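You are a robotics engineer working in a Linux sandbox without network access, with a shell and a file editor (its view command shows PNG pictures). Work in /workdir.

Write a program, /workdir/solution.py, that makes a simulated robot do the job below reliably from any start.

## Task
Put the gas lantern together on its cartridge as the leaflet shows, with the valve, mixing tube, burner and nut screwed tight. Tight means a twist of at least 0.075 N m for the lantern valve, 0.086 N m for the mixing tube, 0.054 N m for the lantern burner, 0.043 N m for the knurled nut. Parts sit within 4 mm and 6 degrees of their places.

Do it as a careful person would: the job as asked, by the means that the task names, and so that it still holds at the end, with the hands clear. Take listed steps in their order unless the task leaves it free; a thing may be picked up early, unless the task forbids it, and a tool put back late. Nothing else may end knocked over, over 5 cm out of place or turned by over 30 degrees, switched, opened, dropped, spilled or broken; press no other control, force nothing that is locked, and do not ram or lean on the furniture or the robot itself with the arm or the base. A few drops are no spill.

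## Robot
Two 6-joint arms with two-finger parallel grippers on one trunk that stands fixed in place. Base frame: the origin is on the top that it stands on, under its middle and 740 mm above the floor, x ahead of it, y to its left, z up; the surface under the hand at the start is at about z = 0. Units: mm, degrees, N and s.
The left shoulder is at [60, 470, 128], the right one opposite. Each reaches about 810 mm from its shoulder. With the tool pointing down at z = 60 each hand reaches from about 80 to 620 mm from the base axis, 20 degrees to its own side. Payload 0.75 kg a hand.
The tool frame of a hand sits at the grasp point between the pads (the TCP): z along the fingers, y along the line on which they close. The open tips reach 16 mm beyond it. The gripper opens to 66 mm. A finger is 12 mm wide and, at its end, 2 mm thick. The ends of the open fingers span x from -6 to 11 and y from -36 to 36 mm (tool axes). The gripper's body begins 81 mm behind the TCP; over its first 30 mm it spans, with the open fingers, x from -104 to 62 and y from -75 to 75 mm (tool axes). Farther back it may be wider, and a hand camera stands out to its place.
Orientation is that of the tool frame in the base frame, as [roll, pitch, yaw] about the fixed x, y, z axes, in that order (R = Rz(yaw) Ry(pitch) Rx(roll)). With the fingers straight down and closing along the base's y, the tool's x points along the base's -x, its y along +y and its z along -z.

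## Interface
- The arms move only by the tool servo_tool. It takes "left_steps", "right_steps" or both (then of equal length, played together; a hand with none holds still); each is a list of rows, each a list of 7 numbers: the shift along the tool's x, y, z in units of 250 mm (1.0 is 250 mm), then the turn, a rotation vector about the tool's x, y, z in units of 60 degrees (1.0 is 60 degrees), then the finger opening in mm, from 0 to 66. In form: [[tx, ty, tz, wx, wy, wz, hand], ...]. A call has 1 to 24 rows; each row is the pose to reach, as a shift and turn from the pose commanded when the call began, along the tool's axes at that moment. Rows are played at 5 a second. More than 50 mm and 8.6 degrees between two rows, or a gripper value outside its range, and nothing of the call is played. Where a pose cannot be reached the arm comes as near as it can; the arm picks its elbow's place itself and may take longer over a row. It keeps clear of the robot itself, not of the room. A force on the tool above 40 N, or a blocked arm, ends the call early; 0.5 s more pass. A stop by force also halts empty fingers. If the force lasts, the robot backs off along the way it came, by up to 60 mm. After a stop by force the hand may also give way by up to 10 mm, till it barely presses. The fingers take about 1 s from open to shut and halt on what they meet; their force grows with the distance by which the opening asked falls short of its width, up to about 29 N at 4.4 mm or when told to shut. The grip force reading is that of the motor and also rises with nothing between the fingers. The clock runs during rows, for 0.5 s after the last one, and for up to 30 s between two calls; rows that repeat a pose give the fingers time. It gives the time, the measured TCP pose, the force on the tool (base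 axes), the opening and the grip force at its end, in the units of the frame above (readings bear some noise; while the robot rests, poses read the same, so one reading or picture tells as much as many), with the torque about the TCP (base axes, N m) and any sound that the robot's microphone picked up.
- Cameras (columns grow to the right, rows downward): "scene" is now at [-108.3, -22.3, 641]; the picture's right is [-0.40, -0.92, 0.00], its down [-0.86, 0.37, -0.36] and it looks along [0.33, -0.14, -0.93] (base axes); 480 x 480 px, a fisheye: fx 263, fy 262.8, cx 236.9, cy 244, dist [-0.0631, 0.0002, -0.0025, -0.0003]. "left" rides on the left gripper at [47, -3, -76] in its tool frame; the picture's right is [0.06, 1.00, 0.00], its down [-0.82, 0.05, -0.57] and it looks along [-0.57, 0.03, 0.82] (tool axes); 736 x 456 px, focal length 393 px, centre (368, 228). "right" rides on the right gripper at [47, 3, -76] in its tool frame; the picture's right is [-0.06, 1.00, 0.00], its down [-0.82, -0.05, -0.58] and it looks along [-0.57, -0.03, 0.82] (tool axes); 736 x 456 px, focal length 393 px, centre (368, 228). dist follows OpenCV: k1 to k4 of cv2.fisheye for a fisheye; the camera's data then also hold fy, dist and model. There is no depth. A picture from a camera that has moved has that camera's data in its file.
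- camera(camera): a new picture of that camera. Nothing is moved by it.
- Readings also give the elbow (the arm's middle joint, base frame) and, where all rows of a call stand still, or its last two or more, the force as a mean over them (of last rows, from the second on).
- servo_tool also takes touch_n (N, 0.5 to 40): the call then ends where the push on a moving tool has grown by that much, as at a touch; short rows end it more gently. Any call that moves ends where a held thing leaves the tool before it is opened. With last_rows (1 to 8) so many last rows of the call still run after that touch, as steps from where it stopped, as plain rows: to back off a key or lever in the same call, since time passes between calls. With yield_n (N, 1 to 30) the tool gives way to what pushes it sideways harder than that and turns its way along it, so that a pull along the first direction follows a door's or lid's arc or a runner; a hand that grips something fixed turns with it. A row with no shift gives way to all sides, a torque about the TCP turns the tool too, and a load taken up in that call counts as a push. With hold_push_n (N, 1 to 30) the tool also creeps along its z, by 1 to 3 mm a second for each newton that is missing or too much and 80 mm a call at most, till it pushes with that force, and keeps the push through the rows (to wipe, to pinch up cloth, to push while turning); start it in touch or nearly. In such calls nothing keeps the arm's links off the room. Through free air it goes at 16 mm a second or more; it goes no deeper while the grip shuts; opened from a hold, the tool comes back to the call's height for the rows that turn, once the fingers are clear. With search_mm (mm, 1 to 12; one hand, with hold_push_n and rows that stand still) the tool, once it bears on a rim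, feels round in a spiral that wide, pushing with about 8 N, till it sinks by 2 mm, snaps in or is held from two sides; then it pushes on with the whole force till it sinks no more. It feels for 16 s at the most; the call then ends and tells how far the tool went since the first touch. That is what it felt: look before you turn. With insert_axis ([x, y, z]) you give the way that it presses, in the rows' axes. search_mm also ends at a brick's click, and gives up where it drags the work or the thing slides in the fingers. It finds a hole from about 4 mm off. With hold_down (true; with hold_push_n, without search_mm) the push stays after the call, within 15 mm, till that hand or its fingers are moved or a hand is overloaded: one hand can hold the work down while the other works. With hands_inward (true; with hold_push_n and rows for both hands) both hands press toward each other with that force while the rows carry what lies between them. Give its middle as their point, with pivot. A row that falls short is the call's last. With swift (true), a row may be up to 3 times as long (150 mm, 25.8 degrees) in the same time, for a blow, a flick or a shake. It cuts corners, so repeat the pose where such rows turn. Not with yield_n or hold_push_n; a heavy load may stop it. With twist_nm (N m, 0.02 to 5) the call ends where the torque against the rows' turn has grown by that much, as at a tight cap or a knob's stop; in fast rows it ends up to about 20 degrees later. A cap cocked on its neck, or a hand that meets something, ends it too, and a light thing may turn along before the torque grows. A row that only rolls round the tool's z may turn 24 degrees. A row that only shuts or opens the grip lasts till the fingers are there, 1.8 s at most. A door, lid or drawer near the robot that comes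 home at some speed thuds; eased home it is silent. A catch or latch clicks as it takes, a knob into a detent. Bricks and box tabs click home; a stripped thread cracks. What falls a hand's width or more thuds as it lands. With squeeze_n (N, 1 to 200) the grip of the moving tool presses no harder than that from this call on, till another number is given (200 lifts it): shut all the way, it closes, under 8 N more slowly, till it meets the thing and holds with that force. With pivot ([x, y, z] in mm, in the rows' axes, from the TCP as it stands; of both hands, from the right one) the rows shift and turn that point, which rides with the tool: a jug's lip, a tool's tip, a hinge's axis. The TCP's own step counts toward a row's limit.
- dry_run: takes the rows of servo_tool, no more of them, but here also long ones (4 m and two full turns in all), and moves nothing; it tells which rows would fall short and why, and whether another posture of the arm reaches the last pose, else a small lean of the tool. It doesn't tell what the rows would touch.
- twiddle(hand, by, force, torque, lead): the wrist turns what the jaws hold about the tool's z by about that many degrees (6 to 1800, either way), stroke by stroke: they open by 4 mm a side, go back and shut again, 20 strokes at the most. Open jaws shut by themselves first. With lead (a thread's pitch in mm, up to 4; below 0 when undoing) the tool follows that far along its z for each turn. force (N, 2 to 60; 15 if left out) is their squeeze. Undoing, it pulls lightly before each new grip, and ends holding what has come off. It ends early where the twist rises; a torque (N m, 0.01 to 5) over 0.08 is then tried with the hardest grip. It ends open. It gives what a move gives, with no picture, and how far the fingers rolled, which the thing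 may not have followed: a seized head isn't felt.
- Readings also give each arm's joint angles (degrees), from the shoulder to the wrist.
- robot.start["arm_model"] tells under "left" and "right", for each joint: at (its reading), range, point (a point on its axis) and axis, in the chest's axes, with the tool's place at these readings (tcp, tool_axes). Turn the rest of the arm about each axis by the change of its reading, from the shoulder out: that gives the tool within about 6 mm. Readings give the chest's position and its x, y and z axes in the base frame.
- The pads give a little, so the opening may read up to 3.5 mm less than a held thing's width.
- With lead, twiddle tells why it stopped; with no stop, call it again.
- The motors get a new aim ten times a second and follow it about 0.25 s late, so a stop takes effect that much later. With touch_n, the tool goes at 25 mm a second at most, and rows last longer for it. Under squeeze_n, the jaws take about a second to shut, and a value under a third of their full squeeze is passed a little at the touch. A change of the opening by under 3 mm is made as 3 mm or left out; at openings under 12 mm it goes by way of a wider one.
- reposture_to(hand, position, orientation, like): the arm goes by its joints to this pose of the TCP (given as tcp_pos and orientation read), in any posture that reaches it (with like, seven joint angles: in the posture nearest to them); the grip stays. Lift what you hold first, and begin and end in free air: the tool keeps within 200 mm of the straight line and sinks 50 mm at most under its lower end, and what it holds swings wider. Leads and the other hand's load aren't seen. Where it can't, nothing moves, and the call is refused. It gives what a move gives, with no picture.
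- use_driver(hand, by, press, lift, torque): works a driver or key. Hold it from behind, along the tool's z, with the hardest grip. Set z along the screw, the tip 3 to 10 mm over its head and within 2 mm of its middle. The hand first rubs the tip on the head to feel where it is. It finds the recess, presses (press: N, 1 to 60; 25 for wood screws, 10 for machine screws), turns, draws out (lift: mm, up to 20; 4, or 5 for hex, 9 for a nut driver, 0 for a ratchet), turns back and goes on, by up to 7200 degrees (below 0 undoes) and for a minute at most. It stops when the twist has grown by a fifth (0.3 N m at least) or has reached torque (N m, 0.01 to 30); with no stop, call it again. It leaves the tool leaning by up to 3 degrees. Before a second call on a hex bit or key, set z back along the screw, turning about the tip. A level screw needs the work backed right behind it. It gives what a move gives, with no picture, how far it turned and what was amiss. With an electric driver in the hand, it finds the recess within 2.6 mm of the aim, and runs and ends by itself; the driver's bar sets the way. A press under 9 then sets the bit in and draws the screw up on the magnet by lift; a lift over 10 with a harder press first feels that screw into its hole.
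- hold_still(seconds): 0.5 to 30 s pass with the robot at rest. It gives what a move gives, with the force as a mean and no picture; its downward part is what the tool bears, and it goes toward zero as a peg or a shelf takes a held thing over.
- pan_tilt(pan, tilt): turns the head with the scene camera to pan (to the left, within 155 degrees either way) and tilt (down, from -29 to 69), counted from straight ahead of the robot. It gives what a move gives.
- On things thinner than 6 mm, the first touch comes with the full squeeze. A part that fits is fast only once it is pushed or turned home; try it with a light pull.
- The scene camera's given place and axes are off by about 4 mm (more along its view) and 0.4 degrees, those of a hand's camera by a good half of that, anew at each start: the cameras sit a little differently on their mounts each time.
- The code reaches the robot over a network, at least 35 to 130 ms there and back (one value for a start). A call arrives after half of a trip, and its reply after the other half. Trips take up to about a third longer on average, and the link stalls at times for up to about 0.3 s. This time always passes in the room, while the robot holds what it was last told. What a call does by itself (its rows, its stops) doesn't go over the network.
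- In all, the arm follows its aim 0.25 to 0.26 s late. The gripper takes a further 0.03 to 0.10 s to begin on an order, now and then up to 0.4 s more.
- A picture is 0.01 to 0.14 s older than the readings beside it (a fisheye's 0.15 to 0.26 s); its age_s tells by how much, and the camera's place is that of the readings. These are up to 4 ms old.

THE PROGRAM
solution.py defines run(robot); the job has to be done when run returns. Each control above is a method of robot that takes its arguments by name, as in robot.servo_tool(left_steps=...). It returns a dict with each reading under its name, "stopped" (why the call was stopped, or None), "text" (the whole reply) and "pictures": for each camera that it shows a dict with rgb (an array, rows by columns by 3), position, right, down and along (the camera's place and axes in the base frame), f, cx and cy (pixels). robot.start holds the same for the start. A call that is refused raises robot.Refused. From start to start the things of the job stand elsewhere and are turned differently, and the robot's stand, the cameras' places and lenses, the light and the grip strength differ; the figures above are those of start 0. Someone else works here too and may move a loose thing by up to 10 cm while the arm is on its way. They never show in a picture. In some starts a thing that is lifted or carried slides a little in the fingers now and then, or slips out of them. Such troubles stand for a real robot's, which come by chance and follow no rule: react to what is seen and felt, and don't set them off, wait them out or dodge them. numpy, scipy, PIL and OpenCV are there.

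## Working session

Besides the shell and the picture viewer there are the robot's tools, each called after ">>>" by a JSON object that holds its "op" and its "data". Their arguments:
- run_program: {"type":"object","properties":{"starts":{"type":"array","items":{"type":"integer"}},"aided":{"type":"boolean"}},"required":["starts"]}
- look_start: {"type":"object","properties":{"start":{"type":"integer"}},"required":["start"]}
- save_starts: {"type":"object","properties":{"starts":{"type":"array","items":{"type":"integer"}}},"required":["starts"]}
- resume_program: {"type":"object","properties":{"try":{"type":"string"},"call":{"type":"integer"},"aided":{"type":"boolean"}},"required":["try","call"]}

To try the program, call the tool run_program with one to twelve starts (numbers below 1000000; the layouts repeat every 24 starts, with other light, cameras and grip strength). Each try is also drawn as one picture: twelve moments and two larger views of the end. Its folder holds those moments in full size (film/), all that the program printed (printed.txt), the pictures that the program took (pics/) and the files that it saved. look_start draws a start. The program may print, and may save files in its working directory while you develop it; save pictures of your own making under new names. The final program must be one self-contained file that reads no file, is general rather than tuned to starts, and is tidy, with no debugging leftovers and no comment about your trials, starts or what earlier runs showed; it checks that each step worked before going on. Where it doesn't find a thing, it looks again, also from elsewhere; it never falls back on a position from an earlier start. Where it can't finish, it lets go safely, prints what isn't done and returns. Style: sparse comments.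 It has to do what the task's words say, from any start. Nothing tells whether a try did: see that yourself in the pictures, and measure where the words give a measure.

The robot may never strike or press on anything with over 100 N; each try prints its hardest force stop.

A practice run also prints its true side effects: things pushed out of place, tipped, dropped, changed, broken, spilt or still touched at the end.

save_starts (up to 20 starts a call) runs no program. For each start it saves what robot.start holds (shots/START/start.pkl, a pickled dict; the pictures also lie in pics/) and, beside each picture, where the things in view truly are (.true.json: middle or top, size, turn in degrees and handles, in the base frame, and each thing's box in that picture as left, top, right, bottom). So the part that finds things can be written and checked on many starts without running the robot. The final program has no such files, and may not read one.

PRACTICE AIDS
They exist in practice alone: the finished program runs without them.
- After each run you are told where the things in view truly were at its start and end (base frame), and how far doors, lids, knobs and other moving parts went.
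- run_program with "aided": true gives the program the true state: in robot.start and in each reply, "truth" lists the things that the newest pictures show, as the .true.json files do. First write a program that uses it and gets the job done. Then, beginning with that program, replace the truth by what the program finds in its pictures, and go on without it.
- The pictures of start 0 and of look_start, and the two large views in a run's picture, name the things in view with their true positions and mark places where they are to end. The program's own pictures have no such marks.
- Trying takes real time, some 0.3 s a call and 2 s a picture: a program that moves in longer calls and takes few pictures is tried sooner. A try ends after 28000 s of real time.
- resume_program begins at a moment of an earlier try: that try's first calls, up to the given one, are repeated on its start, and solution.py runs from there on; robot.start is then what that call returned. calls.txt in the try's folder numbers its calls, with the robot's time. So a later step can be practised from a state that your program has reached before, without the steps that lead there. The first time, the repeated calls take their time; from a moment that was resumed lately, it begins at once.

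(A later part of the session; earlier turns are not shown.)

View /workdir/runs/062_start145/film.png

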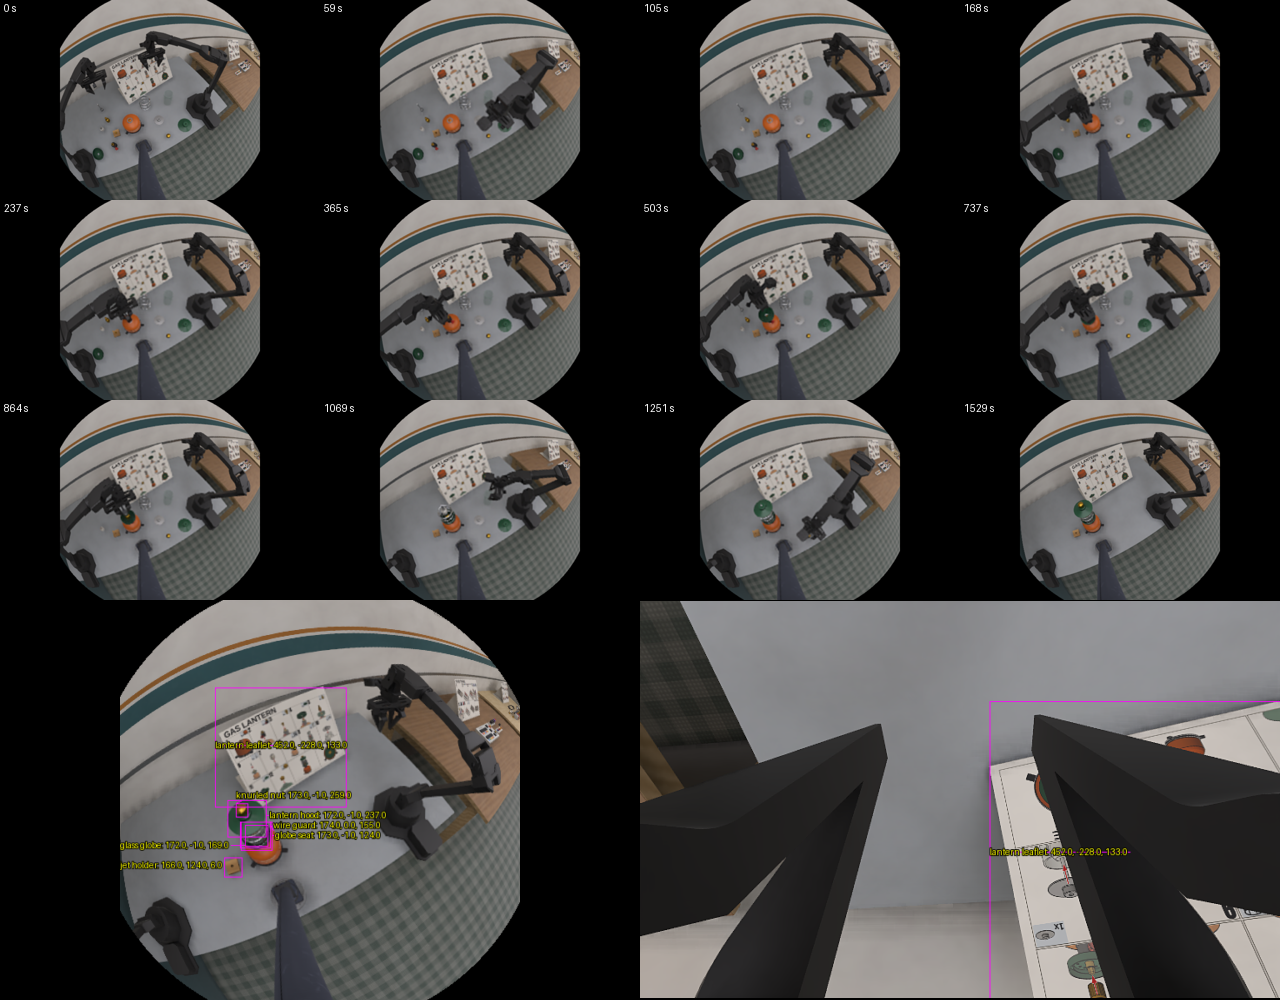

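>>> {"op": "run_program", "data": {"starts": [156,157,158,159,160,161,162,163,164,165,166,167]}}

```text
start 156: the program ran to its end; ended at 1413 s after 683 calls; force stops 0; side effects: none; picture: runs/063_start156/film.png
truly, at the start (base frame, mm): globe seat middle [64.0, 313.0, 8.0], turned -110.0 degrees; mesh mantle middle [117.0, 213.0, 15.0], turned -108.0 degrees; wire guard middle [310.0, -75.0, 36.0], turned -78.0 degrees; glass globe middle [239.0, -301.0, 50.0], turned -96.0 degrees; heat shield middle [64.0, -165.0, 7.0], turned -57.0 degrees; lantern hood middle [51.0, -314.0, 13.0], turned -69.0 degrees; lantern valve middle [26.0, 165.0, 22.0], turned -68.0 degrees; mixing tube middle [360.0, 55.0, 28.0], turned -108.0 degrees; lantern burner middle [231.0, 284.0, 47.0], turned -77.0 degrees; knurled nut middle [38.0, -66.0, 10.0], turned -90.0 degrees; jet holder middle [211.0, 154.0, 6.0], turned -123.0 degrees; gas cartridge middle [178.0, 0.0, 48.0], turned -90.0 degrees; lantern leaflet middle [415.0, -395.0, 133.0], turned -90.0 degrees
truly, at the end (base frame, mm): globe seat middle [172.0, 3.0, 124.0], turned 119.0 degrees; wire guard middle [171.0, 1.0, 155.0], turned -75.0 degrees; glass globe middle [172.0, 1.0, 169.0], turned -62.0 degrees; lantern hood middle [172.0, 3.0, 237.0], turned 139.0 degrees; knurled nut middle [172.0, 2.0, 259.0], turned -121.0 degrees; lantern leaflet middle [415.0, -395.0, 133.0], turned -90.0 degrees; jet holder middle [210.0, 155.0, 6.0], turned -123.0 degrees
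The lantern is put together.

start 157: the program ran to its end; ended at 1711 s after 818 calls; force stops 0; side effects: none; picture: runs/063_start157/film.png
truly, at the start (base frame, mm): globe seat middle [82.0, 278.0, 8.0], turned -113.0 degrees; mesh mantle middle [202.0, 260.0, 15.0], turned -98.0 degrees; wire guard middle [277.0, -134.0, 36.0], turned -80.0 degrees; glass globe middle [286.0, -294.0, 50.0], turned -103.0 degrees; heat shield middle [137.0, -148.0, 7.0], turned -112.0 degrees; lantern hood middle [102.0, -282.0, 13.0], turned -87.0 degrees; lantern valve middle [56.0, 144.0, 22.0], turned -94.0 degrees; mixing tube middle [293.0, 97.0, 28.0], turned -65.0 degrees; lantern burner middle [334.0, 169.0, 47.0], turned -58.0 degrees; knurled nut middle [42.0, -105.0, 10.0], turned -115.0 degrees; lantern leaflet middle [480.0, -242.0, 133.0], turned -82.0 degrees; jet holder middle [230.0, 160.0, 6.0], turned -106.0 degrees; gas cartridge middle [178.0, 0.0, 48.0], turned -90.0 degrees
truly, at the end (base frame, mm): globe seat middle [177.0, -3.0, 124.0], turned -122.0 degrees; wire guard middle [177.0, -4.0, 155.0], turned -81.0 degrees; glass globe middle [176.0, -2.0, 169.0], turned -70.0 degrees; lantern hood middle [177.0, -2.0, 237.0], turned -155.0 degrees; knurled nut middle [177.0, -2.0, 259.0], turned -135.0 degrees; lantern leaflet middle [480.0, -242.0, 133.0], turned -82.0 degrees; jet holder middle [230.0, 160.0, 6.0], turned -106.0 degrees
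The lantern is put together.

start 158: the program ran to its end; ended at 1456 s after 655 calls; force stops 4, the hardest at 60 N; side effects: lan can tipped; lan shield on the floor; lan hood on the floor; lan nut on the floor; lan globe broken; lan can is still touched; picture: runs/063_start158/film.png
truly, at the start (base frame, mm): globe seat middle [55.0, 310.0, 8.0], turned -103.0 degrees; mesh mantle middle [124.0, 187.0, 15.0], turned -69.0 degrees; wire guard middle [268.0, -148.0, 36.0], turned -93.0 degrees; glass globe middle [262.0, -295.0, 50.0], turned -70.0 degrees; heat shield middle [150.0, -218.0, 7.0], turned -84.0 degrees; lantern hood middle [30.0, -283.0, 13.0], turned -65.0 degrees; lantern valve middle [64.0, 96.0, 22.0], turned -58.0 degrees; mixing tube middle [184.0, 232.0, 28.0], turned -100.0 degrees; lantern burner middle [400.0, 136.0, 47.0], turned -107.0 degrees; knurled nut middle [40.0, -143.0, 10.0], turned -86.0 degrees; lantern leaflet middle [462.0, -217.0, 133.0], turned -97.0 degrees; gas cartridge middle [178.0, 0.0, 48.0], turned -90.0 degrees; jet holder middle [215.0, 132.0, 6.0], turned -57.0 degrees
truly, at the end (base frame, mm): globe seat middle [-68.0, -125.0, 42.0], turned 108.0 degrees; mesh mantle middle [-159.0, -149.0, 25.0], turned -61.0 degrees; wire guard middle [-168.0, -151.0, -7.0], turned 60.0 degrees; glass globe middle [-6152.0, 3252.0, -60790.0], turned 9.0 degrees; heat shield middle [-238.0, -434.0, -733.0], turned -27.0 degrees; lantern hood middle [-440.0, -812.0, -727.0], turned -165.0 degrees; lantern valve middle [-55.0, -112.0, 41.0], turned -54.0 degrees; mixing tube middle [-90.0, -130.0, 38.0], turned 101.0 degrees; lantern burner middle [-152.0, -147.0, 27.0], turned 102.0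 degrees; lantern leaflet middle [462.0, -217.0, 133.0], turned -97.0 degrees; jet holder middle [215.0, 133.0, 6.0], turned -57.0 degrees
nut: stopped in row 4 (right hand): the held thing left the tool; the commanded pose is now the measured one
nut: stopped in row 15 (left hand): the force on the tool passed its limit at 60 N (the readings are from after the stop); the commanded pose is now the measured one
nut: stopped in row 22 (right hand): the force on the tool passed its limit at 40 N (the readings are from after the stop); the commanded pose is now the measured one
nut: it is not where it was
nut: stopped in row 23 (right hand): the force on the tool passed its limit at 48 N (the readings are from after the stop); the commanded pose is now the measured one
nut: stopped in row 12 (right hand): the force on the tool passed its limit at 54 N (the readings are from after the stop); the commanded pose is now the measured one
nut: it is not where it was
nut: it was not found
nut: it was not found
nut: it was not found
Not done: nut

start 159: the program ran to its end; ended at 1420 s after 689 calls; force stops 0; side effects: none; picture: runs/063_start159/film.png
truly, at the start (base frame, mm): globe seat middle [16.0, 174.0, 8.0], turned -92.0 degrees; mesh mantle middle [278.0, 282.0, 15.0], turned -77.0 degrees; wire guard middle [265.0, -148.0, 36.0], turned -94.0 degrees; glass globe middle [247.0, -299.0, 50.0], turned -87.0 degrees; heat shield middle [167.0, -145.0, 7.0], turned -81.0 degrees; lantern hood middle [68.0, -281.0, 13.0], turned -77.0 degrees; lantern valve middle [30.0, 84.0, 22.0], turned -84.0 degrees; mixing tube middle [379.0, 48.0, 28.0], turned -58.0 degrees; lantern burner middle [229.0, 271.0, 47.0], turned -109.0 degrees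; knurled nut middle [75.0, -56.0, 10.0], turned -109.0 degrees; lantern leaflet middle [477.0, -209.0, 133.0], turned -99.0 degrees; gas cartridge middle [178.0, 0.0, 48.0], turned -90.0 degrees; jet holder middle [250.0, 120.0, 6.0], turned -94.0 degrees
truly, at the end (base frame, mm): globe seat middle [171.0, -1.0, 124.0], turned -84.0 degrees; wire guard middle [170.0, -2.0, 155.0], turned -79.0 degrees; glass globe middle [170.0, -1.0, 169.0], turned -50.0 degrees; lantern hood middle [171.0, -1.0, 237.0], turned -169.0 degrees; knurled nut middle [171.0, -1.0, 259.0], turned -138.0 degrees; lantern leaflet middle [477.0, -209.0, 133.0], turned -99.0 degrees; jet holder middle [250.0, 120.0, 6.0], turned -94.0 degrees
shield: stopped in row 5 (right hand): the held thing left the tool; the commanded pose is now the measured one
The lantern is put together.

start 160: the program ran to its end; ended at 1515 s after 731 calls; force stops 0; side effects: none; picture: runs/063_start160/film.png
truly, at the start (base frame, mm): globe seat middle [42.0, 296.0, 8.0], turned -79.0 degrees; mesh mantle middle [142.0, 194.0, 15.0], turned -94.0 degrees; wire guard middle [244.0, -143.0, 36.0], turned -111.0 degrees; glass globe middle [289.0, -281.0, 50.0], turned -80.0 degrees; heat shield middle [133.0, -195.0, 7.0], turned -79.0 degrees; lantern hood middle [155.0, -332.0, 13.0], turned -79.0 degrees; lantern valve middle [42.0, 183.0, 22.0], turned -71.0 degrees; mixing tube middle [243.0, 196.0, 28.0], turned -52.0 degrees; lantern burner middle [379.0, 181.0, 47.0], turned -72.0 degrees; knurled nut middle [54.0, -151.0, 10.0], turned -77.0 degrees; lantern leaflet middle [489.0, -280.0, 133.0], turned -92.0 degrees; jet holder middle [219.0, 112.0, 6.0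], turned -72.0 degrees; gas cartridge middle [178.0, 0.0, 48.0], turned -90.0 degrees
truly, at the end (base frame, mm): globe seat middle [169.0, 3.0, 124.0], turned -73.0 degrees; mesh mantle middle [168.0, 3.0, 199.0], turned -97.0 degrees; wire guard middle [168.0, 3.0, 155.0], turned -79.0 degrees; glass globe middle [168.0, 3.0, 169.0], turned -48.0 degrees; heat shield middle [169.0, 4.0, 226.0], turned -83.0 degrees; lantern hood middle [169.0, 4.0, 237.0], turned 56.0 degrees; mixing tube middle [169.0, 3.0, 147.0], turned -93.0 degrees; lantern burner middle [169.0, 3.0, 212.0], turned -127.0 degrees; knurled nut middle [169.0, 3.0, 259.0], turned -94.0 degrees; lantern leaflet middle [489.0, -280.0, 133.0], turned -92.0 degrees; jet holder middle [217.0, 113.0, 6.0], turned -72.0 degrees
The lantern is put together.

start 161: the program ran to its end; ended at 1498 s after 719 calls; force stops 0; side effects: none; picture: runs/063_start161/film.png
truly, at the start (base frame, mm): globe seat middle [49.0, 281.0, 8.0], turned -78.0 degrees; mesh mantle middle [291.0, 252.0, 15.0], turned -70.0 degrees; wire guard middle [231.0, -160.0, 36.0], turned -91.0 degrees; glass globe middle [303.0, -271.0, 50.0], turned -100.0 degrees; heat shield middle [70.0, -179.0, 7.0], turned -86.0 degrees; lantern hood middle [132.0, -304.0, 13.0], turned -79.0 degrees; lantern valve middle [24.0, 95.0, 22.0], turned -97.0 degrees; mixing tube middle [282.0, 70.0, 28.0], turned -126.0 degrees; lantern burner middle [218.0, 270.0, 47.0], turned -81.0 degrees; knurled nut middle [71.0, -94.0, 10.0], turned -117.0 degrees; lantern leaflet middle [490.0, -314.0, 133.0], turned -87.0 degrees; gas cartridge middle [178.0, 0.0, 48.0], turned -90.0 degrees; jet holder middle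 [152.0, 134.0, 6.0], turned -90.0 degrees
truly, at the end (base frame, mm): globe seat middle [170.0, 4.0, 124.0], turned -75.0 degrees; wire guard middle [171.0, 3.0, 155.0], turned -76.0 degrees; glass globe middle [170.0, 4.0, 169.0], turned -68.0 degrees; lantern hood middle [170.0, 4.0, 237.0], turned 15.0 degrees; knurled nut middle [170.0, 4.0, 259.0], turned -135.0 degrees; lantern leaflet middle [490.0, -314.0, 133.0], turned -87.0 degrees; jet holder middle [152.0, 135.0, 6.0], turned -90.0 degrees
The lantern is put together.

start 162: the program ran to its end; ended at 1443 s after 689 calls; force stops 0; side effects: none; picture: runs/063_start162/film.png
truly, at the start (base frame, mm): globe seat middle [32.0, 288.0, 8.0], turned -77.0 degrees; mesh mantle middle [127.0, 224.0, 15.0], turned -57.0 degrees; wire guard middle [256.0, -147.0, 36.0], turned -109.0 degrees; glass globe middle [262.0, -278.0, 50.0], turned -75.0 degrees; heat shield middle [74.0, -152.0, 7.0], turned -81.0 degrees; lantern hood middle [145.0, -310.0, 13.0], turned -88.0 degrees; lantern valve middle [9.0, 171.0, 22.0], turned -78.0 degrees; mixing tube middle [284.0, 213.0, 28.0], turned -103.0 degrees; lantern burner middle [213.0, 227.0, 47.0], turned -108.0 degrees; knurled nut middle [3.0, -179.0, 10.0], turned -109.0 degrees; lantern leaflet middle [434.0, -310.0, 133.0], turned -86.0 degrees; gas cartridge middle [178.0, 0.0, 48.0], turned -90.0 degrees; jet holder middle [46.0, 87.0, 6.0], turned -91.0 degrees
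truly, at the end (base frame, mm): globe seat middle [169.0, 4.0, 124.0], turned -64.0 degrees; wire guard middle [169.0, 5.0, 155.0], turned -76.0 degrees; glass globe middle [169.0, 4.0, 169.0], turned -45.0 degrees; lantern hood middle [169.0, 5.0, 237.0], turned 12.0 degrees; knurled nut middle [169.0, 4.0, 259.0], turned -153.0 degrees; lantern leaflet middle [434.0, -310.0, 133.0], turned -86.0 degrees
seat: it is not where it was
The lantern is put together.

start 163: the program ran to its end; ended at 1673 s after 825 calls; force stops 0; side effects: none; picture: runs/063_start163/film.png
truly, at the start (base frame, mm): globe seat middle [28.0, 255.0, 8.0], turned -110.0 degrees; mesh mantle middle [183.0, 262.0, 15.0], turned -100.0 degrees; wire guard middle [265.0, -127.0, 36.0], turned -97.0 degrees; glass globe middle [230.0, -293.0, 50.0], turned -60.0 degrees; heat shield middle [128.0, -184.0, 7.0], turned -99.0 degrees; lantern hood middle [21.0, -301.0, 13.0], turned -72.0 degrees; lantern valve middle [-24.0, 129.0, 22.0], turned -96.0 degrees; mixing tube middle [250.0, 170.0, 28.0], turned -63.0 degrees; lantern burner middle [324.0, 242.0, 47.0], turned -78.0 degrees; knurled nut middle [56.0, -210.0, 10.0], turned -95.0 degrees; gas cartridge middle [178.0, 0.0, 48.0], turned -90.0 degrees; lantern leaflet middle [462.0, -353.0, 133.0], turned -96.0 degrees; jet holder middle [188.0, 166.0, 6.0], turned -83.0 degrees
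truly, at the end (base frame, mm): globe seat middle [176.0, 4.0, 124.0], turned -101.0 degrees; wire guard middle [177.0, 5.0, 155.0], turned -75.0 degrees; glass globe middle [176.0, 4.0, 169.0], turned -29.0 degrees; lantern hood middle [175.0, 3.0, 237.0], turned 157.0 degrees; knurled nut middle [176.0, 4.0, 259.0], turned -128.0 degrees; lantern leaflet middle [462.0, -353.0, 133.0], turned -96.0 degrees; jet holder middle [188.0, 168.0, 6.0], turned -83.0 degrees
guard: the lantern is not where it was
The lantern is put together.

start 164: the program ran to its end; ended at 1549 s after 739 calls; force stops 0; side effects: none; picture: runs/063_start164/film.png
truly, at the start (base frame, mm): globe seat middle [31.0, 298.0, 8.0], turned -124.0 degrees; mesh mantle middle [170.0, 277.0, 15.0], turned -105.0 degrees; wire guard middle [298.0, -154.0, 36.0], turned -114.0 degrees; glass globe middle [288.0, -286.0, 50.0], turned -74.0 degrees; heat shield middle [168.0, -125.0, 7.0], turned -92.0 degrees; lantern hood middle [129.0, -284.0, 13.0], turned -102.0 degrees; lantern valve middle [85.0, 188.0, 22.0], turned -84.0 degrees; mixing tube middle [328.0, 130.0, 28.0], turned -63.0 degrees; lantern burner middle [219.0, 258.0, 47.0], turned -67.0 degrees; knurled nut middle [75.0, -128.0, 10.0], turned -86.0 degrees; gas cartridge middle [178.0, 0.0, 48.0], turned -90.0 degrees; lantern leaflet middle [496.0, -314.0, 133.0], turned -85.0 degrees; jet holder middle [167.0, 133.0, 6.0], turned -125.0 degrees
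truly, at the end (base frame, mm): globe seat middle [172.0, 0.0, 124.0], turned -80.0 degrees; mesh mantle middle [173.0, 0.0, 199.0], turned -123.0 degrees; wire guard middle [173.0, 0.0, 155.0], turned -129.0 degrees; glass globe middle [173.0, 1.0, 169.0], turned -36.0 degrees; lantern hood middle [172.0, 0.0, 237.0], turned -55.0 degrees; lantern burner middle [173.0, 0.0, 212.0], turned -120.0 degrees; knurled nut middle [173.0, 0.0, 259.0], turned -109.0 degrees; lantern leaflet middle [496.0, -314.0, 133.0], turned -85.0 degrees; jet holder middle [167.0, 133.0, 6.0], turned -125.0 degrees
seat: stopped in row 3 (left hand): the held thing left the tool; the commanded pose is now the measured one
seat: it is not seen in the hand
seat: stopped in row 6 (left hand): the held thing left the tool; the commanded pose is now the measured one
The lantern is put together.

start 165: the program ran to its end; ended at 1477 s after 697 calls; force stops 0; side effects: none; picture: runs/063_start165/film.png
truly, at the start (base frame, mm): globe seat middle [80.0, 293.0, 8.0], turned -64.0 degrees; mesh mantle middle [295.0, 290.0, 15.0], turned -59.0 degrees; wire guard middle [263.0, -171.0, 36.0], turned -87.0 degrees; glass globe middle [281.0, -306.0, 50.0], turned -86.0 degrees; heat shield middle [175.0, -139.0, 7.0], turned -90.0 degrees; lantern hood middle [55.0, -270.0, 13.0], turned -95.0 degrees; lantern valve middle [55.0, 177.0, 22.0], turned -71.0 degrees; mixing tube middle [281.0, 71.0, 28.0], turned -99.0 degrees; lantern burner middle [383.0, 183.0, 47.0], turned -107.0 degrees; knurled nut middle [149.0, -241.0, 10.0], turned -85.0 degrees; lantern leaflet middle [447.0, -197.0, 133.0], turned -84.0 degrees; gas cartridge middle [178.0, 0.0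, 48.0], turned -90.0 degrees; jet holder middle [128.0, 188.0, 6.0], turned -99.0 degrees
truly, at the end (base frame, mm): globe seat middle [174.0, 2.0, 124.0], turned -74.0 degrees; wire guard middle [174.0, 2.0, 155.0], turned -88.0 degrees; glass globe middle [173.0, 3.0, 169.0], turned -52.0 degrees; lantern hood middle [173.0, 2.0, 237.0], turned -64.0 degrees; mixing tube middle [174.0, 2.0, 147.0], turned 177.0 degrees; knurled nut middle [174.0, 2.0, 259.0], turned -94.0 degrees; lantern leaflet middle [447.0, -197.0, 133.0], turned -84.0 degrees; jet holder middle [127.0, 189.0, 6.0], turned -99.0 degrees
tube: it is not where it was
The lantern is put together.

start 166: the program ran to its end; ended at 1483 s after 697 calls; force stops 0; side effects: none; picture: runs/063_start166/film.png
truly, at the start (base frame, mm): globe seat middle [6.0, 296.0, 8.0], turned -78.0 degrees; mesh mantle middle [108.0, 318.0, 15.0], turned -121.0 degrees; wire guard middle [248.0, -131.0, 36.0], turned -102.0 degrees; glass globe middle [275.0, -296.0, 50.0], turned -113.0 degrees; heat shield middle [127.0, -142.0, 7.0], turned -112.0 degrees; lantern hood middle [47.0, -270.0, 13.0], turned -92.0 degrees; lantern valve middle [45.0, 188.0, 22.0], turned -115.0 degrees; mixing tube middle [354.0, 58.0, 28.0], turned -96.0 degrees; lantern burner middle [195.0, 329.0, 47.0], turned -68.0 degrees; knurled nut middle [156.0, -259.0, 10.0], turned -110.0 degrees; lantern leaflet middle [466.0, -205.0, 133.0], turned -85.0 degrees; jet holder middle [241.0, 142.0, 6.0], turned -79.0 degrees; gas cartridge middle [178.0, 0.0, 48.0], turned -90.0 degrees
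truly, at the end (base frame, mm): globe seat middle [169.0, 0.0, 124.0], turned -56.0 degrees; wire guard middle [169.0, -1.0, 155.0], turned -82.0 degrees; glass globe middle [170.0, 1.0, 169.0], turned -76.0 degrees; lantern hood middle [169.0, 0.0, 237.0], turned -65.0 degrees; knurled nut middle [169.0, 0.0, 259.0], turned -115.0 degrees; lantern leaflet middle [466.0, -205.0, 133.0], turned -85.0 degrees; jet holder middle [240.0, 143.0, 6.0], turned -79.0 degrees
seat: it is not where it was
The lantern is put together.

start 167: the program ran to its end; ended at 1531 s after 743 calls; force stops 0; side effects: none; picture: runs/063_start167/film.png
truly, at the start (base frame, mm): globe seat middle [93.0, 308.0, 8.0], turned -83.0 degrees; mesh mantle middle [198.0, 297.0, 15.0], turned -112.0 degrees; wire guard middle [295.0, -164.0, 36.0], turned -83.0 degrees; glass globe middle [305.0, -280.0, 50.0], turned -52.0 degrees; heat shield middle [177.0, -197.0, 7.0], turned -75.0 degrees; lantern hood middle [17.0, -282.0, 13.0], turned -122.0 degrees; lantern valve middle [41.0, 172.0, 22.0], turned -108.0 degrees; mixing tube middle [345.0, 44.0, 28.0], turned -121.0 degrees; lantern burner middle [329.0, 167.0, 47.0], turned -107.0 degrees; knurled nut middle [5.0, -134.0, 10.0], turned -81.0 degrees; gas cartridge middle [178.0, 0.0, 48.0], turned -90.0 degrees; lantern leaflet middle [483.0, -351.0, 133.0], turned -93.0 degrees; jet holder middle [178.0, 209.0, 6.0], turned -81.0 degrees
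truly, at the end (base frame, mm): globe seat middle [174.0, -6.0, 124.0], turned 117.0 degrees; mesh mantle middle [173.0, -7.0, 199.0], turned -152.0 degrees; wire guard middle [174.0, -7.0, 155.0], turned -97.0 degrees; glass globe middle [174.0, -6.0, 169.0], turned -19.0 degrees; lantern hood middle [173.0, -6.0, 237.0], turned 147.0 degrees; mixing tube middle [173.0, -6.0, 147.0], turned 175.0 degrees; lantern burner middle [173.0, -6.0, 212.0], turned -143.0 degrees; knurled nut middle [173.0, -6.0, 259.0], turned -121.0 degrees; lantern leaflet middle [483.0, -351.0, 133.0], turned -93.0 degrees; jet holder middle [177.0, 210.0, 6.0], turned -81.0 degrees
The lantern is put together.
```

View /workdir/runs/063_start158/film.png

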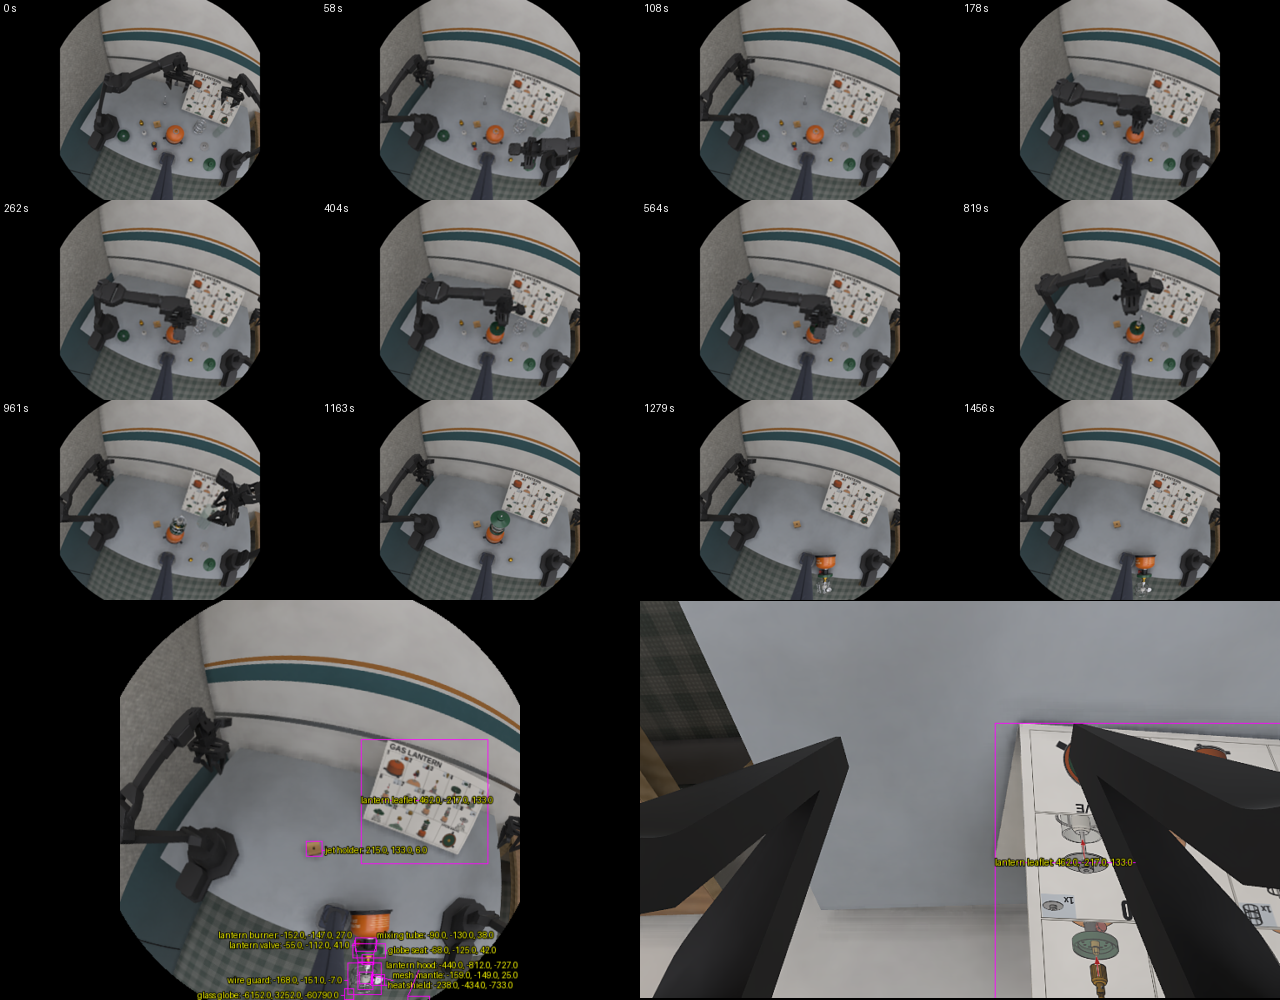

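```bash
cd /workdir && cat src/d_cell.py
```

```text
# ---------------------------------------------------------------- the table

FAINT = ('guard', 'globe')
# What is added to a fit's score: faint edges score low, straight ones are met by chance.
ALLOWANCE = {'guard': .1, 'globe': .19, 'burner': .05, 'holder': -.12}
# Upright cylinders (radius, top) that enclose a part.
TIERS = {'cartridge': [(76, 10), (57, 62), (42, 78), (18, 86), (5, 95)], 'valve': [(36, 26), (16, 30), (8, 44)],
         'holder': [(31, 12), (7, 25)], 'tube': [(14, 28), (7, 55)], 'burner': [(12, 19), (7, 94)],
         'shield': [(33, 3), (11, 14)], 'hood': [(47, 5), (32, 9), (18, 25)]}
# How a part may rest, as the height of its foot, its tilt and its spin; the jet may lie on its holder.
STANDING = (0, 0, 0)
FALLEN = {'valve': [(16, 90, 0)], 'jet': [(5.6, 90, 30), (17.3, 90, 30)], 'tube': [(13.75, 90, 0), (19.8, 106.7, 0)],
          'burner': [(13.8, 96.7, 0)], 'mantle': [(14, 90, 0)], 'guard': [(37.9, 90, 0)], 'globe': [(29.9, 90, 0)],
          'nut': [(12.9, 90, 0), (19, 143, 0)]}
CAPSIZED = {name: [(SHAPES[name].height, 180, 0)] for name in ('seat', 'mantle', 'guard', 'shield', 'hood', 'nut')}
# Glass may slide along its axis, and the jet spin about it, with little change to their outlines.
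STEALTHY = {'globe': spread(z=4.5), 'jet': spread(yaw=15)}
TABLE_EDGE = -62


class Part(Frame):
    def __init__(self, est, name):
        super().__init__(est)
        self.name, self.shape = name, SHAPES[name]
        self.found = self.done = False
        self.leads, self.last, self.misses, self.searches = [], None, 0, 0
        self.tried, self.turned, self.likeness = [], 0., 0.

    @property
    def foot(self):
        return self.T[:3, 3]

    @property
    def middle(self):
        return apply(self.T, self.shape.height / 2 * UP)

    @property
    def tilt(self):
        return np.arccos(self.T[2, 2].clip(-1, 1))

    @property
    def lying(self):
        return self.parent is None and 60 * DEG < self.tilt < 160 * DEG

    @property
    def upended(self):
        return self.parent is None and self.tilt >= 160 * DEG

    @property
    def stance(self):
        """The frame in which it is taken: upright, or along its axis with x down."""
        axis = self.T[:3, 2]
        side = unit(np.cross(UP, axis))
        if self.lying:
            return pose(self.foot, np.c_[np.cross(side, axis), side, axis])
        return pose(self.foot - self.upended * self.shape.height * UP)

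    @property
    def hull(self):
        return np.vstack([CIRCLE * self.shape.radius + z * self.shape.height * UP for z in (0, .5, 1)] + [[0, 0, 0]])

    @property
    def cylinders(self):
        """Upright cylinders (x, y, radius, foot, top) that enclose it."""
        radius, height = self.shape.radius, self.shape.height
        tiers, (x, y, z) = TIERS.get(self.name, [(radius, height)]), self.foot
        if self.lying:
            return [(*apply(self.T, k * height * UP)[:2], tiers[0][0], 0, radius + tiers[0][0]) for k in (.15, .5, .85)]
        return [(x, y, radius, 0, height)] if self.upended else [(x, y, r, z, z + top) for r, top in tiers]

    @property
    def slack(self):
        """How far it may have moved unseen: on the table, on another part or in the fingers."""
        if self.parent is None:
            return np.diag(spread(2, .1, .05, 2))
        if isinstance(self.parent, Part):
            return np.diag(spread(1, 1.5, 1.2, 2))
        lever = np.eye(6)
        lever[:3, 3:] = -skew(self.local[:3, 3] - 14 * UP)
        slack = lever * np.r_[1.5, .3, 1.5, np.radians([.8, 2, .8])]
        # Glass shows too faintly for pictures to tell more than how far it slid down.
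        return np.c_[.15 * slack, np.r_[1.5 * self.local[:3, 2], 0, 0, 0]] if self.name == 'globe' else slack

    def set_down(self, foot, yaw, posture, reach):
        height, tilt, spin = posture
        T = pose(foot * [1, 1, 0] + height * UP, rot(yaw * UP) @ rot([0, tilt * DEG, 0]) @ rot(spin * DEG * UP))
        self.put(None, T, spread(reach, .3, .5, 6) if tilt else spread(reach, .15, .1, 6 * (self.name == 'holder')))

    def shown_by(self, fit):
        """How surely a fit shows this part."""
        return 0. if fit is None else fit.score - 1.2 / np.sqrt(fit.count) + ALLOWANCE.get(self.name, 0)

    def lose(self):
        if self.parent or self.last is None:
            self.last, self.searches = self.middle * [1, 1, 0], 0
        self.found, self.misses, self.leads = False, 0, [(1, self.last)]
        self.set_down(self.last, 0, STANDING, 0)


def seen_as(T, sigma):
    """The covariance, in a camera's axes, of deviations in the axes of T."""
    M = np.kron(np.eye(2), T[:3, :3]) * sigma
    return M @ M.T


def fit_noise(shape, T):
    """What a fitted pose may be off by through the shape's model."""
    sight, size = T[:3, 3] * max(.003, .06 / shape.radius), max(2 * shape.radius, shape.height)
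    noise = np.diag(np.r_[[.08] * 3, [.12 / size] * 3] ** 2)
    noise[:3, :3] += np.outer(sight, sight)
    return noise


def off_mast(P):
    """The least distance of the points from the robot's mast and its foot."""
    x, y, z = P.T
    return min(np.hypot(x + .2 * (z - 80), y).min() - 24, np.linalg.norm(P - [10, 0, 35], axis=1).min() - 50)


def off_cylinders(P, cylinders):
    x, y, radius, foot, top = np.array([(0, 0, 42, 0, 25), *cylinders]).T[:, :, None]
    return np.max([np.hypot(P[:, 0] - x, P[:, 1] - y) - radius, P[:, 2] - top, foot - P[:, 2]], 0).min()


class Cell:
    """The robot and what it knows of the table."""

    def __init__(self, robot):
        self.robot, self.est = robot, Filter()
        self.arms = [Arm(robot, self.est, side) for side in ('left', 'right')]
        self.parts = {name: Part(self.est, name) for name in SHAPES}
        self.cartridge = self.parts['cartridge']
        self.leaflet = self.first = None
        self.ground = [arm.shoulder for arm in self.arms]

    def stack(self):
        return [self.cartridge] + [part for part in self.parts.values() if part.parent is self.cartridge]

    # ---- looking

    def snap(self, arm):
        view = View(self.robot.camera(camera=arm.side)['pictures'][arm.side])
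        doubt = np.trace(self.est.P[arm.slot, arm.slot])
        self.est.loosen(arm.tool.slot, np.r_[[150 * doubt] * 3, [doubt / 2] * 3])
        fingers = Fingers(arm.width)
        T, H = self.est.relative(arm.eye, arm.tool)
        if arm.held is None and arm.width > 15:
            fit = self.best_fit(view, fingers, [(T, H @ self.est.P @ H.T + np.diag(spread(.1, .1, .05, .05) ** 2))])
            if fit and fit.score > .45:
                self.est.absorb(arm.eye, arm.tool, fit, np.diag(spread(.2, .2, .15, .15) ** 2), 40)
        view.cover([apply(inv(arm.eye.local), outline) for outline in fingers.outlines])
        view.maps, view.arm, arm.view = None, arm, view
        return view

    def best_fit(self, view, shape, guesses, others=()):
        """The best fit for any of the guesses, each a pose and its covariance."""
        tries = sorted(((score, start, T, cov) for T, cov in guesses
                        for score, start in scan(view, shape, T, cov, others)), key=lambda t: -t[0])
        fits = [Fit(view, shape, start, T, cov, others) for _, start, T, cov in tries[:5 + len(guesses) // 2]]
        return max((fit for fit in fits if fit.count >= 20), key=lambda fit: fit.merit, default=None)

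    def in_front(self, view, part, T):
        """The known parts that may hide a part at T."""
        back, others = inv(view.arm.eye.T), []
        middle = apply(T, part.shape.height / 2 * UP)
        for other in self.parts.values():
            if other.found and other is not part:
                S = back @ other.T
                centre = apply(S, other.shape.height / 2 * UP)
                sizes = sum(np.hypot(p.shape.radius, p.shape.height / 2) / np.linalg.norm(c)
                            for p, c in ((part, middle), (other, centre)))
                if np.linalg.norm(unit(centre) - unit(middle)) < sizes * 1.2:
                    others.append((other.shape, S))
        return others

    def in_sight(self, view, part, spot=None):
        """The share of a part's edges that the view would show."""
        T = inv(view.arm.eye.T) @ (part.T if spot is None else pose(spot))
        middle = apply(T, part.shape.height / 2 * UP)
        if middle[2] < 40 or np.abs(view.project(middle) / view.size - .5).max() > .75:
            return 0.
        whole = len(view.outline(part.shape, T, 6)[0])
        return view.outline(part.shape, T, 6, self.in_front(view, part, T))[3].sum() / max(whole, 1)

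    def track(self, view, part, fixed=False):
        """Measures a part near where it is expected, which is beyond doubt if fixed; tells whether it was seen."""
        eye, mover, held = view.arm.eye, self.cartridge if part.done else part, part is view.arm.held
        T, H = self.est.relative(eye, part)
        noise, others = fit_noise(part.shape, T), self.in_front(view, part, T)
        cov, slack, scale = H @ self.est.P @ H.T + noise, H[:, mover.slot] @ mover.slack, 1
        fit = self.best_fit(view, part.shape, [(T, cov + slack @ slack.T)], others)
        sure = min(.45, part.likeness - .05) if held and part.name not in FAINT else .45
        if part.shown_by(fit) < .55 and not (fixed or part.name == 'globe' and part.parent):
            swung = [inv(eye.local) @ pose(14 * UP, rot([0, a * DEG, 0])) @ pose(-14 * UP) @ part.local
                     for a in (20, -20) if held]
            guesses = [(S, cov + 12 * slack @ slack.T) for S in [T] + swung]
            far = self.best_fit(view.halved(), part.shape, guesses, others)
            far = far and self.best_fit(view, part.shape, [(far.T, cov + slack @ slack.T)], others)
            if part.shown_by(far) > sure + .02 and (fit is None or far.score > fit.score + .06):
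                fit, scale = far, 3.5
        # A load is known to be there, so faint edges will do if they lie just where they should.
        faint = part.shown_by(fit) < (.28 if part.done else .33)
        if faint and not (held and part.shown_by(fit) > .15):
            return False
        if not self.est.absorb(eye, part, fit, noise, 10 if faint else 25):
            if fixed or faint or part.shown_by(fit) < sure or part.done and fit.count < 60:
                return False
            self.est.loosen(mover.slot, scale * mover.slack)
            self.est.absorb(eye, part, fit, noise)
        part.misses = 0
        if held:
            part.likeness = max(part.shown_by(fit), .36)
        return True

    def catch_up(self, view, part):
        """Tries whether a part has made a move that most of its edges do not show."""
        T, H = self.est.relative(view.arm.eye, part)
        way, slack, others = STEALTHY[part.name], H[:, part.slot] @ part.slack, self.in_front(view, part, T)
        cov = H @ self.est.P @ H.T + fit_noise(part.shape, T) + slack @ slack.T
        fits = [self.best_fit(view, part.shape, [(T @ moved(np.eye(4), k * way), cov)], others)
                for k in (0, 1, -1, -2, -3)]
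        if all(fits):
            best = max(fits, key=lambda fit: fit.score + .05 * (fit is fits[0]))
            k = way @ gap(inv(T) @ best.T, np.eye(4)) / (way @ way)
            if best.score > .27 and abs(k) > .4:
                log('   CAUGHT UP', part.name, k, [round(f.score, 2) for f in fits])  #D
                part.rest = part.rest @ moved(np.eye(4), k * way)

    def discover(self, view, part, spots):
        """Looks for a part on the table near any of the spots; one that was lost may have fallen over."""
        eye, half, lost = view.arm.eye, part.shape.height / 2, part.last is not None
        standing, lying = [STANDING] + CAPSIZED.get(part.name, []) * lost, FALLEN.get(part.name, []) * lost

        def guess(spot, yaw, posture, reach):
            part.set_down(spot - half * np.sin(posture[1] * DEG) * toward(yaw), yaw, posture, reach)
            T, H = self.est.relative(eye, part)
            return T, H @ self.est.P @ H.T + fit_noise(part.shape, T)

        def place(fit):
            T = eye.T @ fit.T
            tilt = np.arccos(T[2, 2].clip(-1, 1)) / DEG
            posture = min(standing + lying, key=lambda p: abs(p[0] - T[2, 3]) + abs(p[1] - tilt))
            return apply(T, half * UP), bearing(T[:, 2 if posture in lying else 0]), posture

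        ways = [*product(np.radians(range(0, 180, 20 if part.name == 'holder' else 180)), standing),
                *product(np.radians(range(0, 360, 15)), lying[:1] + [p for p in lying if p[1] > 120])]
        part.found = False
        fit = self.best_fit(view.greens() if part.name == 'globe' else view, part.shape,
                            [guess(spot, *way, 14) for spot, way in product(spots, ways)])
        if fit and (lost or part.name == 'globe'):
            spot, yaw, posture = place(fit)
            yaws = yaw + np.radians([0, 6, -6, 180, 174, 186])
            ways = product(yaws, lying) if posture in lying else product([yaw], standing)
            guesses = [guess(spot, *way, 3) for way in ways]
            fit = self.best_fit(view, part.shape, guesses, self.in_front(view, part, fit.T))
        part.likeness = part.shown_by(fit)
        if part.likeness < max(.46 - .05 * (part.searches + lost), .37) or fit.share < .6 or fit.count < 25:
            return False
        guess(*place(fit), 28)
        rivals, spot = self.rivals(part.middle, part), part.middle * [1, 1, 0]
        if any(other.likeness > part.likeness for other in rivals) or self.screened(view, spot) or spot[0] < TABLE_EDGE:
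            return False
        part.found = self.est.absorb(eye, part, fit, fit_noise(part.shape, fit.T), 40)
        self.ground += [spot] * (part.found and not lost)
        for other in rivals:
            other.found = not part.found
        return part.found

    def screened(self, view, spot):
        """Tells whether the mast or the leaflet stands between the camera and a spot."""
        return self.room(np.linspace(spot + 10 * UP, view.arm.eye.T[:3, 3], 30), []) < 0

    def rivals(self, spot, part):
        """The other parts on the table that leave no room for this one at a spot."""
        radius = part.shape.radius - (7 if part.last is None else 15)
        return [other for other in self.parts.values() if other.found and other.parent is None and other is not part
                and {part.name, other.name} != {'jet', 'holder'}
                and np.linalg.norm((other.middle - spot)[:2]) < other.shape.radius + radius]

    def overview(self, parts):
        """Ranks the places where the scene camera may show each of the parts."""
        view = View(self.robot.camera(camera='scene')['pictures']['scene'])
        back, self.first = inv(view.given), self.first or view
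        table = np.median(view.tint(apply(back, np.mgrid[0:400:15, -400:400:15, :1].reshape(3, -1).T)), 0)
        if self.leaflet is None:
            self.leaflet = find_leaflet(view, table)
        tiles = [np.array([x, y, 0.]) for x in range(-25, 480, 70) for y in range(-490, 491, 70)]
        lantern = self.stack() if self.cartridge.found else []
        screens = self.obstacles(*(part for part in self.parts.values() if part not in lantern))
        news = [(strength, spot) for strength, spot in novelties(view, self.first, table)
                if off_cylinders(np.linspace(spot + 10 * UP, view.given[:3, 3], 80), screens) > 6]
        for part in parts:
            leads = []
            for tile, yaw in product(tiles, range(0, 90, 30 if part.name == 'holder' else 90)):
                T = back @ pose(tile, rot(yaw * DEG * UP))
                leads += [(score - .15 * off_colour(view, part.name, S, table), (view.given @ S)[:3, 3] * [1, 1, 0])
                          for score, S in scan(view, part.shape, T, seen_as(back, np.array([17, 16, 0, 0, 0, 0])))]
            if part.last is not None:
                leads = [(score + (.1 if np.linalg.norm(spot - part.last) < 125 else -.15), spot)
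                         for score, spot in leads]
                leads += [(.35 + strength - np.linalg.norm(spot - part.last) / 1200, spot) for strength, spot in news]
                fair = sorted(score for score, _ in leads)[-8]
                leads += [(fair, part.last + 56 * spot) for spot in [0 * UP, *CIRCLE[::2], *1.75 * CIRCLE[1::2]]]
            part.leads = []
            for score, spot in sorted(leads, key=lambda lead: -lead[0]):
                if (spot[0] > TABLE_EDGE and self.room(spot[None] + 12 * UP, []) > 3
                        and all(np.linalg.norm(spot - other) > 28 for _, other in part.leads)):
                    part.leads.append((score, spot))

    def survey(self, parts):
        """Looks at the best leads with the hands till the parts are found."""
        for _ in range(7 + len(parts)):
            for part in parts:
                part.leads = [(score, spot) for score, spot in part.leads
                              if all(other.likeness < .5 for other in self.rivals(spot, part))]
            missing = sorted((part for part in parts if part.leads and not part.found), key=lambda p: -p.leads[0][0])
            if not missing:
                break
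            part, tried = missing[0], missing[0].leads[0]
            height, spins = part.shape.height, np.roll([0, 40, -40, 80, -80], -part.searches)
            for arm in sorted(self.arms, key=lambda arm: np.linalg.norm(tried[1] - arm.shoulder)):
                if not arm.held and self.face(arm, tried[1] + height / 2 * UP, 215 + height / 3, spins):
                    view = self.snap(arm)
                    self.refresh(view)
                    for other in missing:
                        self.check_leads(view, other)
                    break
            part.leads = [lead for lead in part.leads if lead is not tried]

    def check_leads(self, view, part):
        back = inv(view.arm.eye.T)
        near = [lead for lead in part.leads[:40] if np.linalg.norm(apply(back, lead[1])) < 360
                and self.in_sight(view, part, lead[1]) > (.8 if part.last is None else .55)][:5]
        if near and not self.discover(view, part, [spot for _, spot in near]):
            part.leads = [(score - .1 * any(spot is s for _, s in near), spot) for score, spot in part.leads]
            part.leads.sort(key=lambda lead: -lead[0])

    def refresh(self, view, but=None):
        """Measures the known parts on the table that the view shows well; notes those that are gone."""
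        for part in self.parts.values():
            if part.found and part.parent is None and part is not but:
                distance, share = np.linalg.norm(part.foot - view.arm.eye.T[:3, 3]), self.in_sight(view, part)
                if distance < 380 and share > .6 and not self.screened(view, part.foot) and not self.track(view, part):
                    part.misses += distance < 330 and share > .8
                    if part.misses > 1:
                        log('GONE', part.name)  #D
                        part.lose()

    def calibrate(self, arm):
        """Looks at the cartridge from several sides to learn the arm's errors."""
        part, seen = self.cartridge, 0
        for spin, lean, opening in ((0, 0, 66), (65, 0, 50), (-65, 0, 40), (0, 22, 60), (30, 10, 66), (-30, 10, 66)):
            if seen == 4 or not (part.found or part.leads):
                break
            spot = part.foot if part.found else part.leads[0][1]
            if not self.face(arm, spot + 60 * UP, 250, [spin], [lean, lean + 15], opening):
                continue
            view = self.snap(arm)
            if (part.found and self.track(view, part)) or self.discover(view, part, [spot]):
                seen += 1
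            elif len(part.leads) > 1 and spin < 0:
                part.leads.pop(0)
        if seen < 3:
            raise Trouble('the cartridge was not found')
        arm.calibrated = True

    # ---- moving

    def obstacles(self, *ignored):
        """Upright cylinders around everything that stands about."""
        rows = [(*arm.shoulder[:2], radius, 0, top) for arm in self.arms for radius, top in ((100, 45), (60, 165))]
        for part in self.parts.values():
            if part in ignored or any(part is arm.held for arm in self.arms):
                continue
            if part.found:
                rows += part.cylinders
            elif part.leads:
                rows.append((*part.leads[0][1][:2], part.shape.radius + 12, 0, part.shape.height))
        return rows

    def room(self, P, obstacles):
        """The least distance of the points from the obstacles, the mast and the leaflet."""
        least = min(off_cylinders(P, obstacles), off_mast(P))
        if self.leaflet is not None:
            x, y, z = apply(inv(self.leaflet), P).T
            least = min(least, np.max([np.abs(x) - 218, .45 * z - .89 * y - 8, y - 200, z - 272], 0).min())
        return least

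    def inland(self, spot):
        """How far a spot lies within the places where things stood, and so is surely on the table."""
        rim = cv2.convexHull(np.array(self.ground, np.float32)[:, :2].copy())
        return cv2.pointPolygonTest(rim, spot[:2].tolist(), True)

    def elbow_room(self, arm, q, hull, obstacles):
        """The room of the forearm, and that by which the robot, going by its readings, keeps the hand off the mast."""
        T, P, _ = arm.chain(q)
        limbs = np.vstack([np.linspace(P[2], P[4], 10), np.linspace(P[4], apply(T, -150 * UP), 3)])
        return min(self.room(limbs, obstacles) - 40, off_mast(apply(T, hull)))

    def clearance(self, arm, q, hull, obstacles):
        P = apply(arm.at(q), hull)
        return min(self.room(P, obstacles), P[:, 2].min(), self.elbow_room(arm, q, hull, obstacles))

    def hull(self, arm, opening=None):
        """Points that outline a hand with its load, in the tool frame."""
        if arm.held is None:
            return arm.body(opening)
        return np.vstack([arm.body(arm.width), apply(arm.held.local, arm.held.hull)])

    def travel(self, arm, T, opening=None):
        for other in self.arms:
            if other is not arm:
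                self.park(other)
        self.go(arm, T, opening)

    def go(self, arm, T, opening=None):
        """Takes the hand to T through free air, by the way that leaves most room."""
        goal = arm.solve(T)
        if goal is None:
            raise Trouble('out of reach')
        hull, obstacles = self.hull(arm, max(arm.opening, opening or 0)), self.obstacles()

        def stations(q):
            S = arm.at(q)
            inward, level = -toward(arm.radial(S[:3, 3])), max(arm.at(arm.q)[2, 3], T[2, 3]) + 20 - S[2, 3]
            shifts = [up * UP + back * inward for up, back in
                      ((50, 0), (110, 0), (level, 0), (0, 110), (50, 130), (180, 0), (110, 200))] + [-90 * S[:3, 2]]
            vias = [arm.solve(pose(shift) @ S, q) for shift in shifts]
            return [[]] + [[via] for via in vias if via is not None]

        def length(path):
            return sum(np.abs(b - a)[:5].max() for a, b in zip(path, path[1:]))

        ends, best = [(self.clearance(arm, q, hull, obstacles), q) for q in (arm.q, goal)], (-np.inf, None)
        for path in sorted(([arm.q] + a + b + [goal] for a, b in product(stations(arm.q), stations(goal))), key=length):
            way = np.vstack([np.linspace(a, b, int(np.abs(b - a).max() / (3 * DEG)) + 2)[1:]
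                             for a, b in zip(path, path[1:])])
            spare = np.inf
            for q in way:
                wanted = min(35, *(room + 60 * np.abs(q - end)[:5].max() for room, end in ends))
                spare = min(spare, self.clearance(arm, q, hull, obstacles) - wanted)
                if spare < best[0]:
                    break
            if spare > best[0]:
                best = (spare, path)
            if spare > -3:
                break
        path = best[1]
        ease = goal + (path[-2] - goal) * min(.5, 1.2 * DEG / np.abs(path[-2] - goal).max(initial=1e-6))
        arm.parked = False
        log('   travel spare %.0f via %d' % (best[0], len(path) - 2))  #D
        arm.follow([via for via in path[1:-1] for _ in range(2)] + [ease, goal], opening)

    def park(self, arm):
        if not arm.parked:
            self.go(arm, pose(arm.shoulder * [1, 1, 0] + [190, 0, 250], hand_axes(0)))
            arm.parked = True

    def face(self, arm, point, distance, spins, leans=(0, 15, 30), opening=66):
        """Takes the camera to where it shows a point between the fingers; tells whether there is such a place."""
        hull, obstacles = self.hull(arm, opening), self.obstacles()
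        for extra, lean, spin in product((0, 45, 90), leans, spins):
            R = hand_axes(arm.radial(point) + spin * DEG, lean * DEG)
            T = pose(point - R @ (arm.eye.local[:3, 3] + (distance + extra) * np.array([-.42, 0, .91])), R)
            q = arm.solve(T)
            if q is not None and self.clearance(arm, q, hull, obstacles) > 22 and apply(T, hull)[:, 2].min() > 110:
                self.travel(arm, T, opening)
                return True
        return False
```

```bash
cd /workdir && ./build.sh src/z_debug.py dev/x6.py
```

```text
(no output)
```

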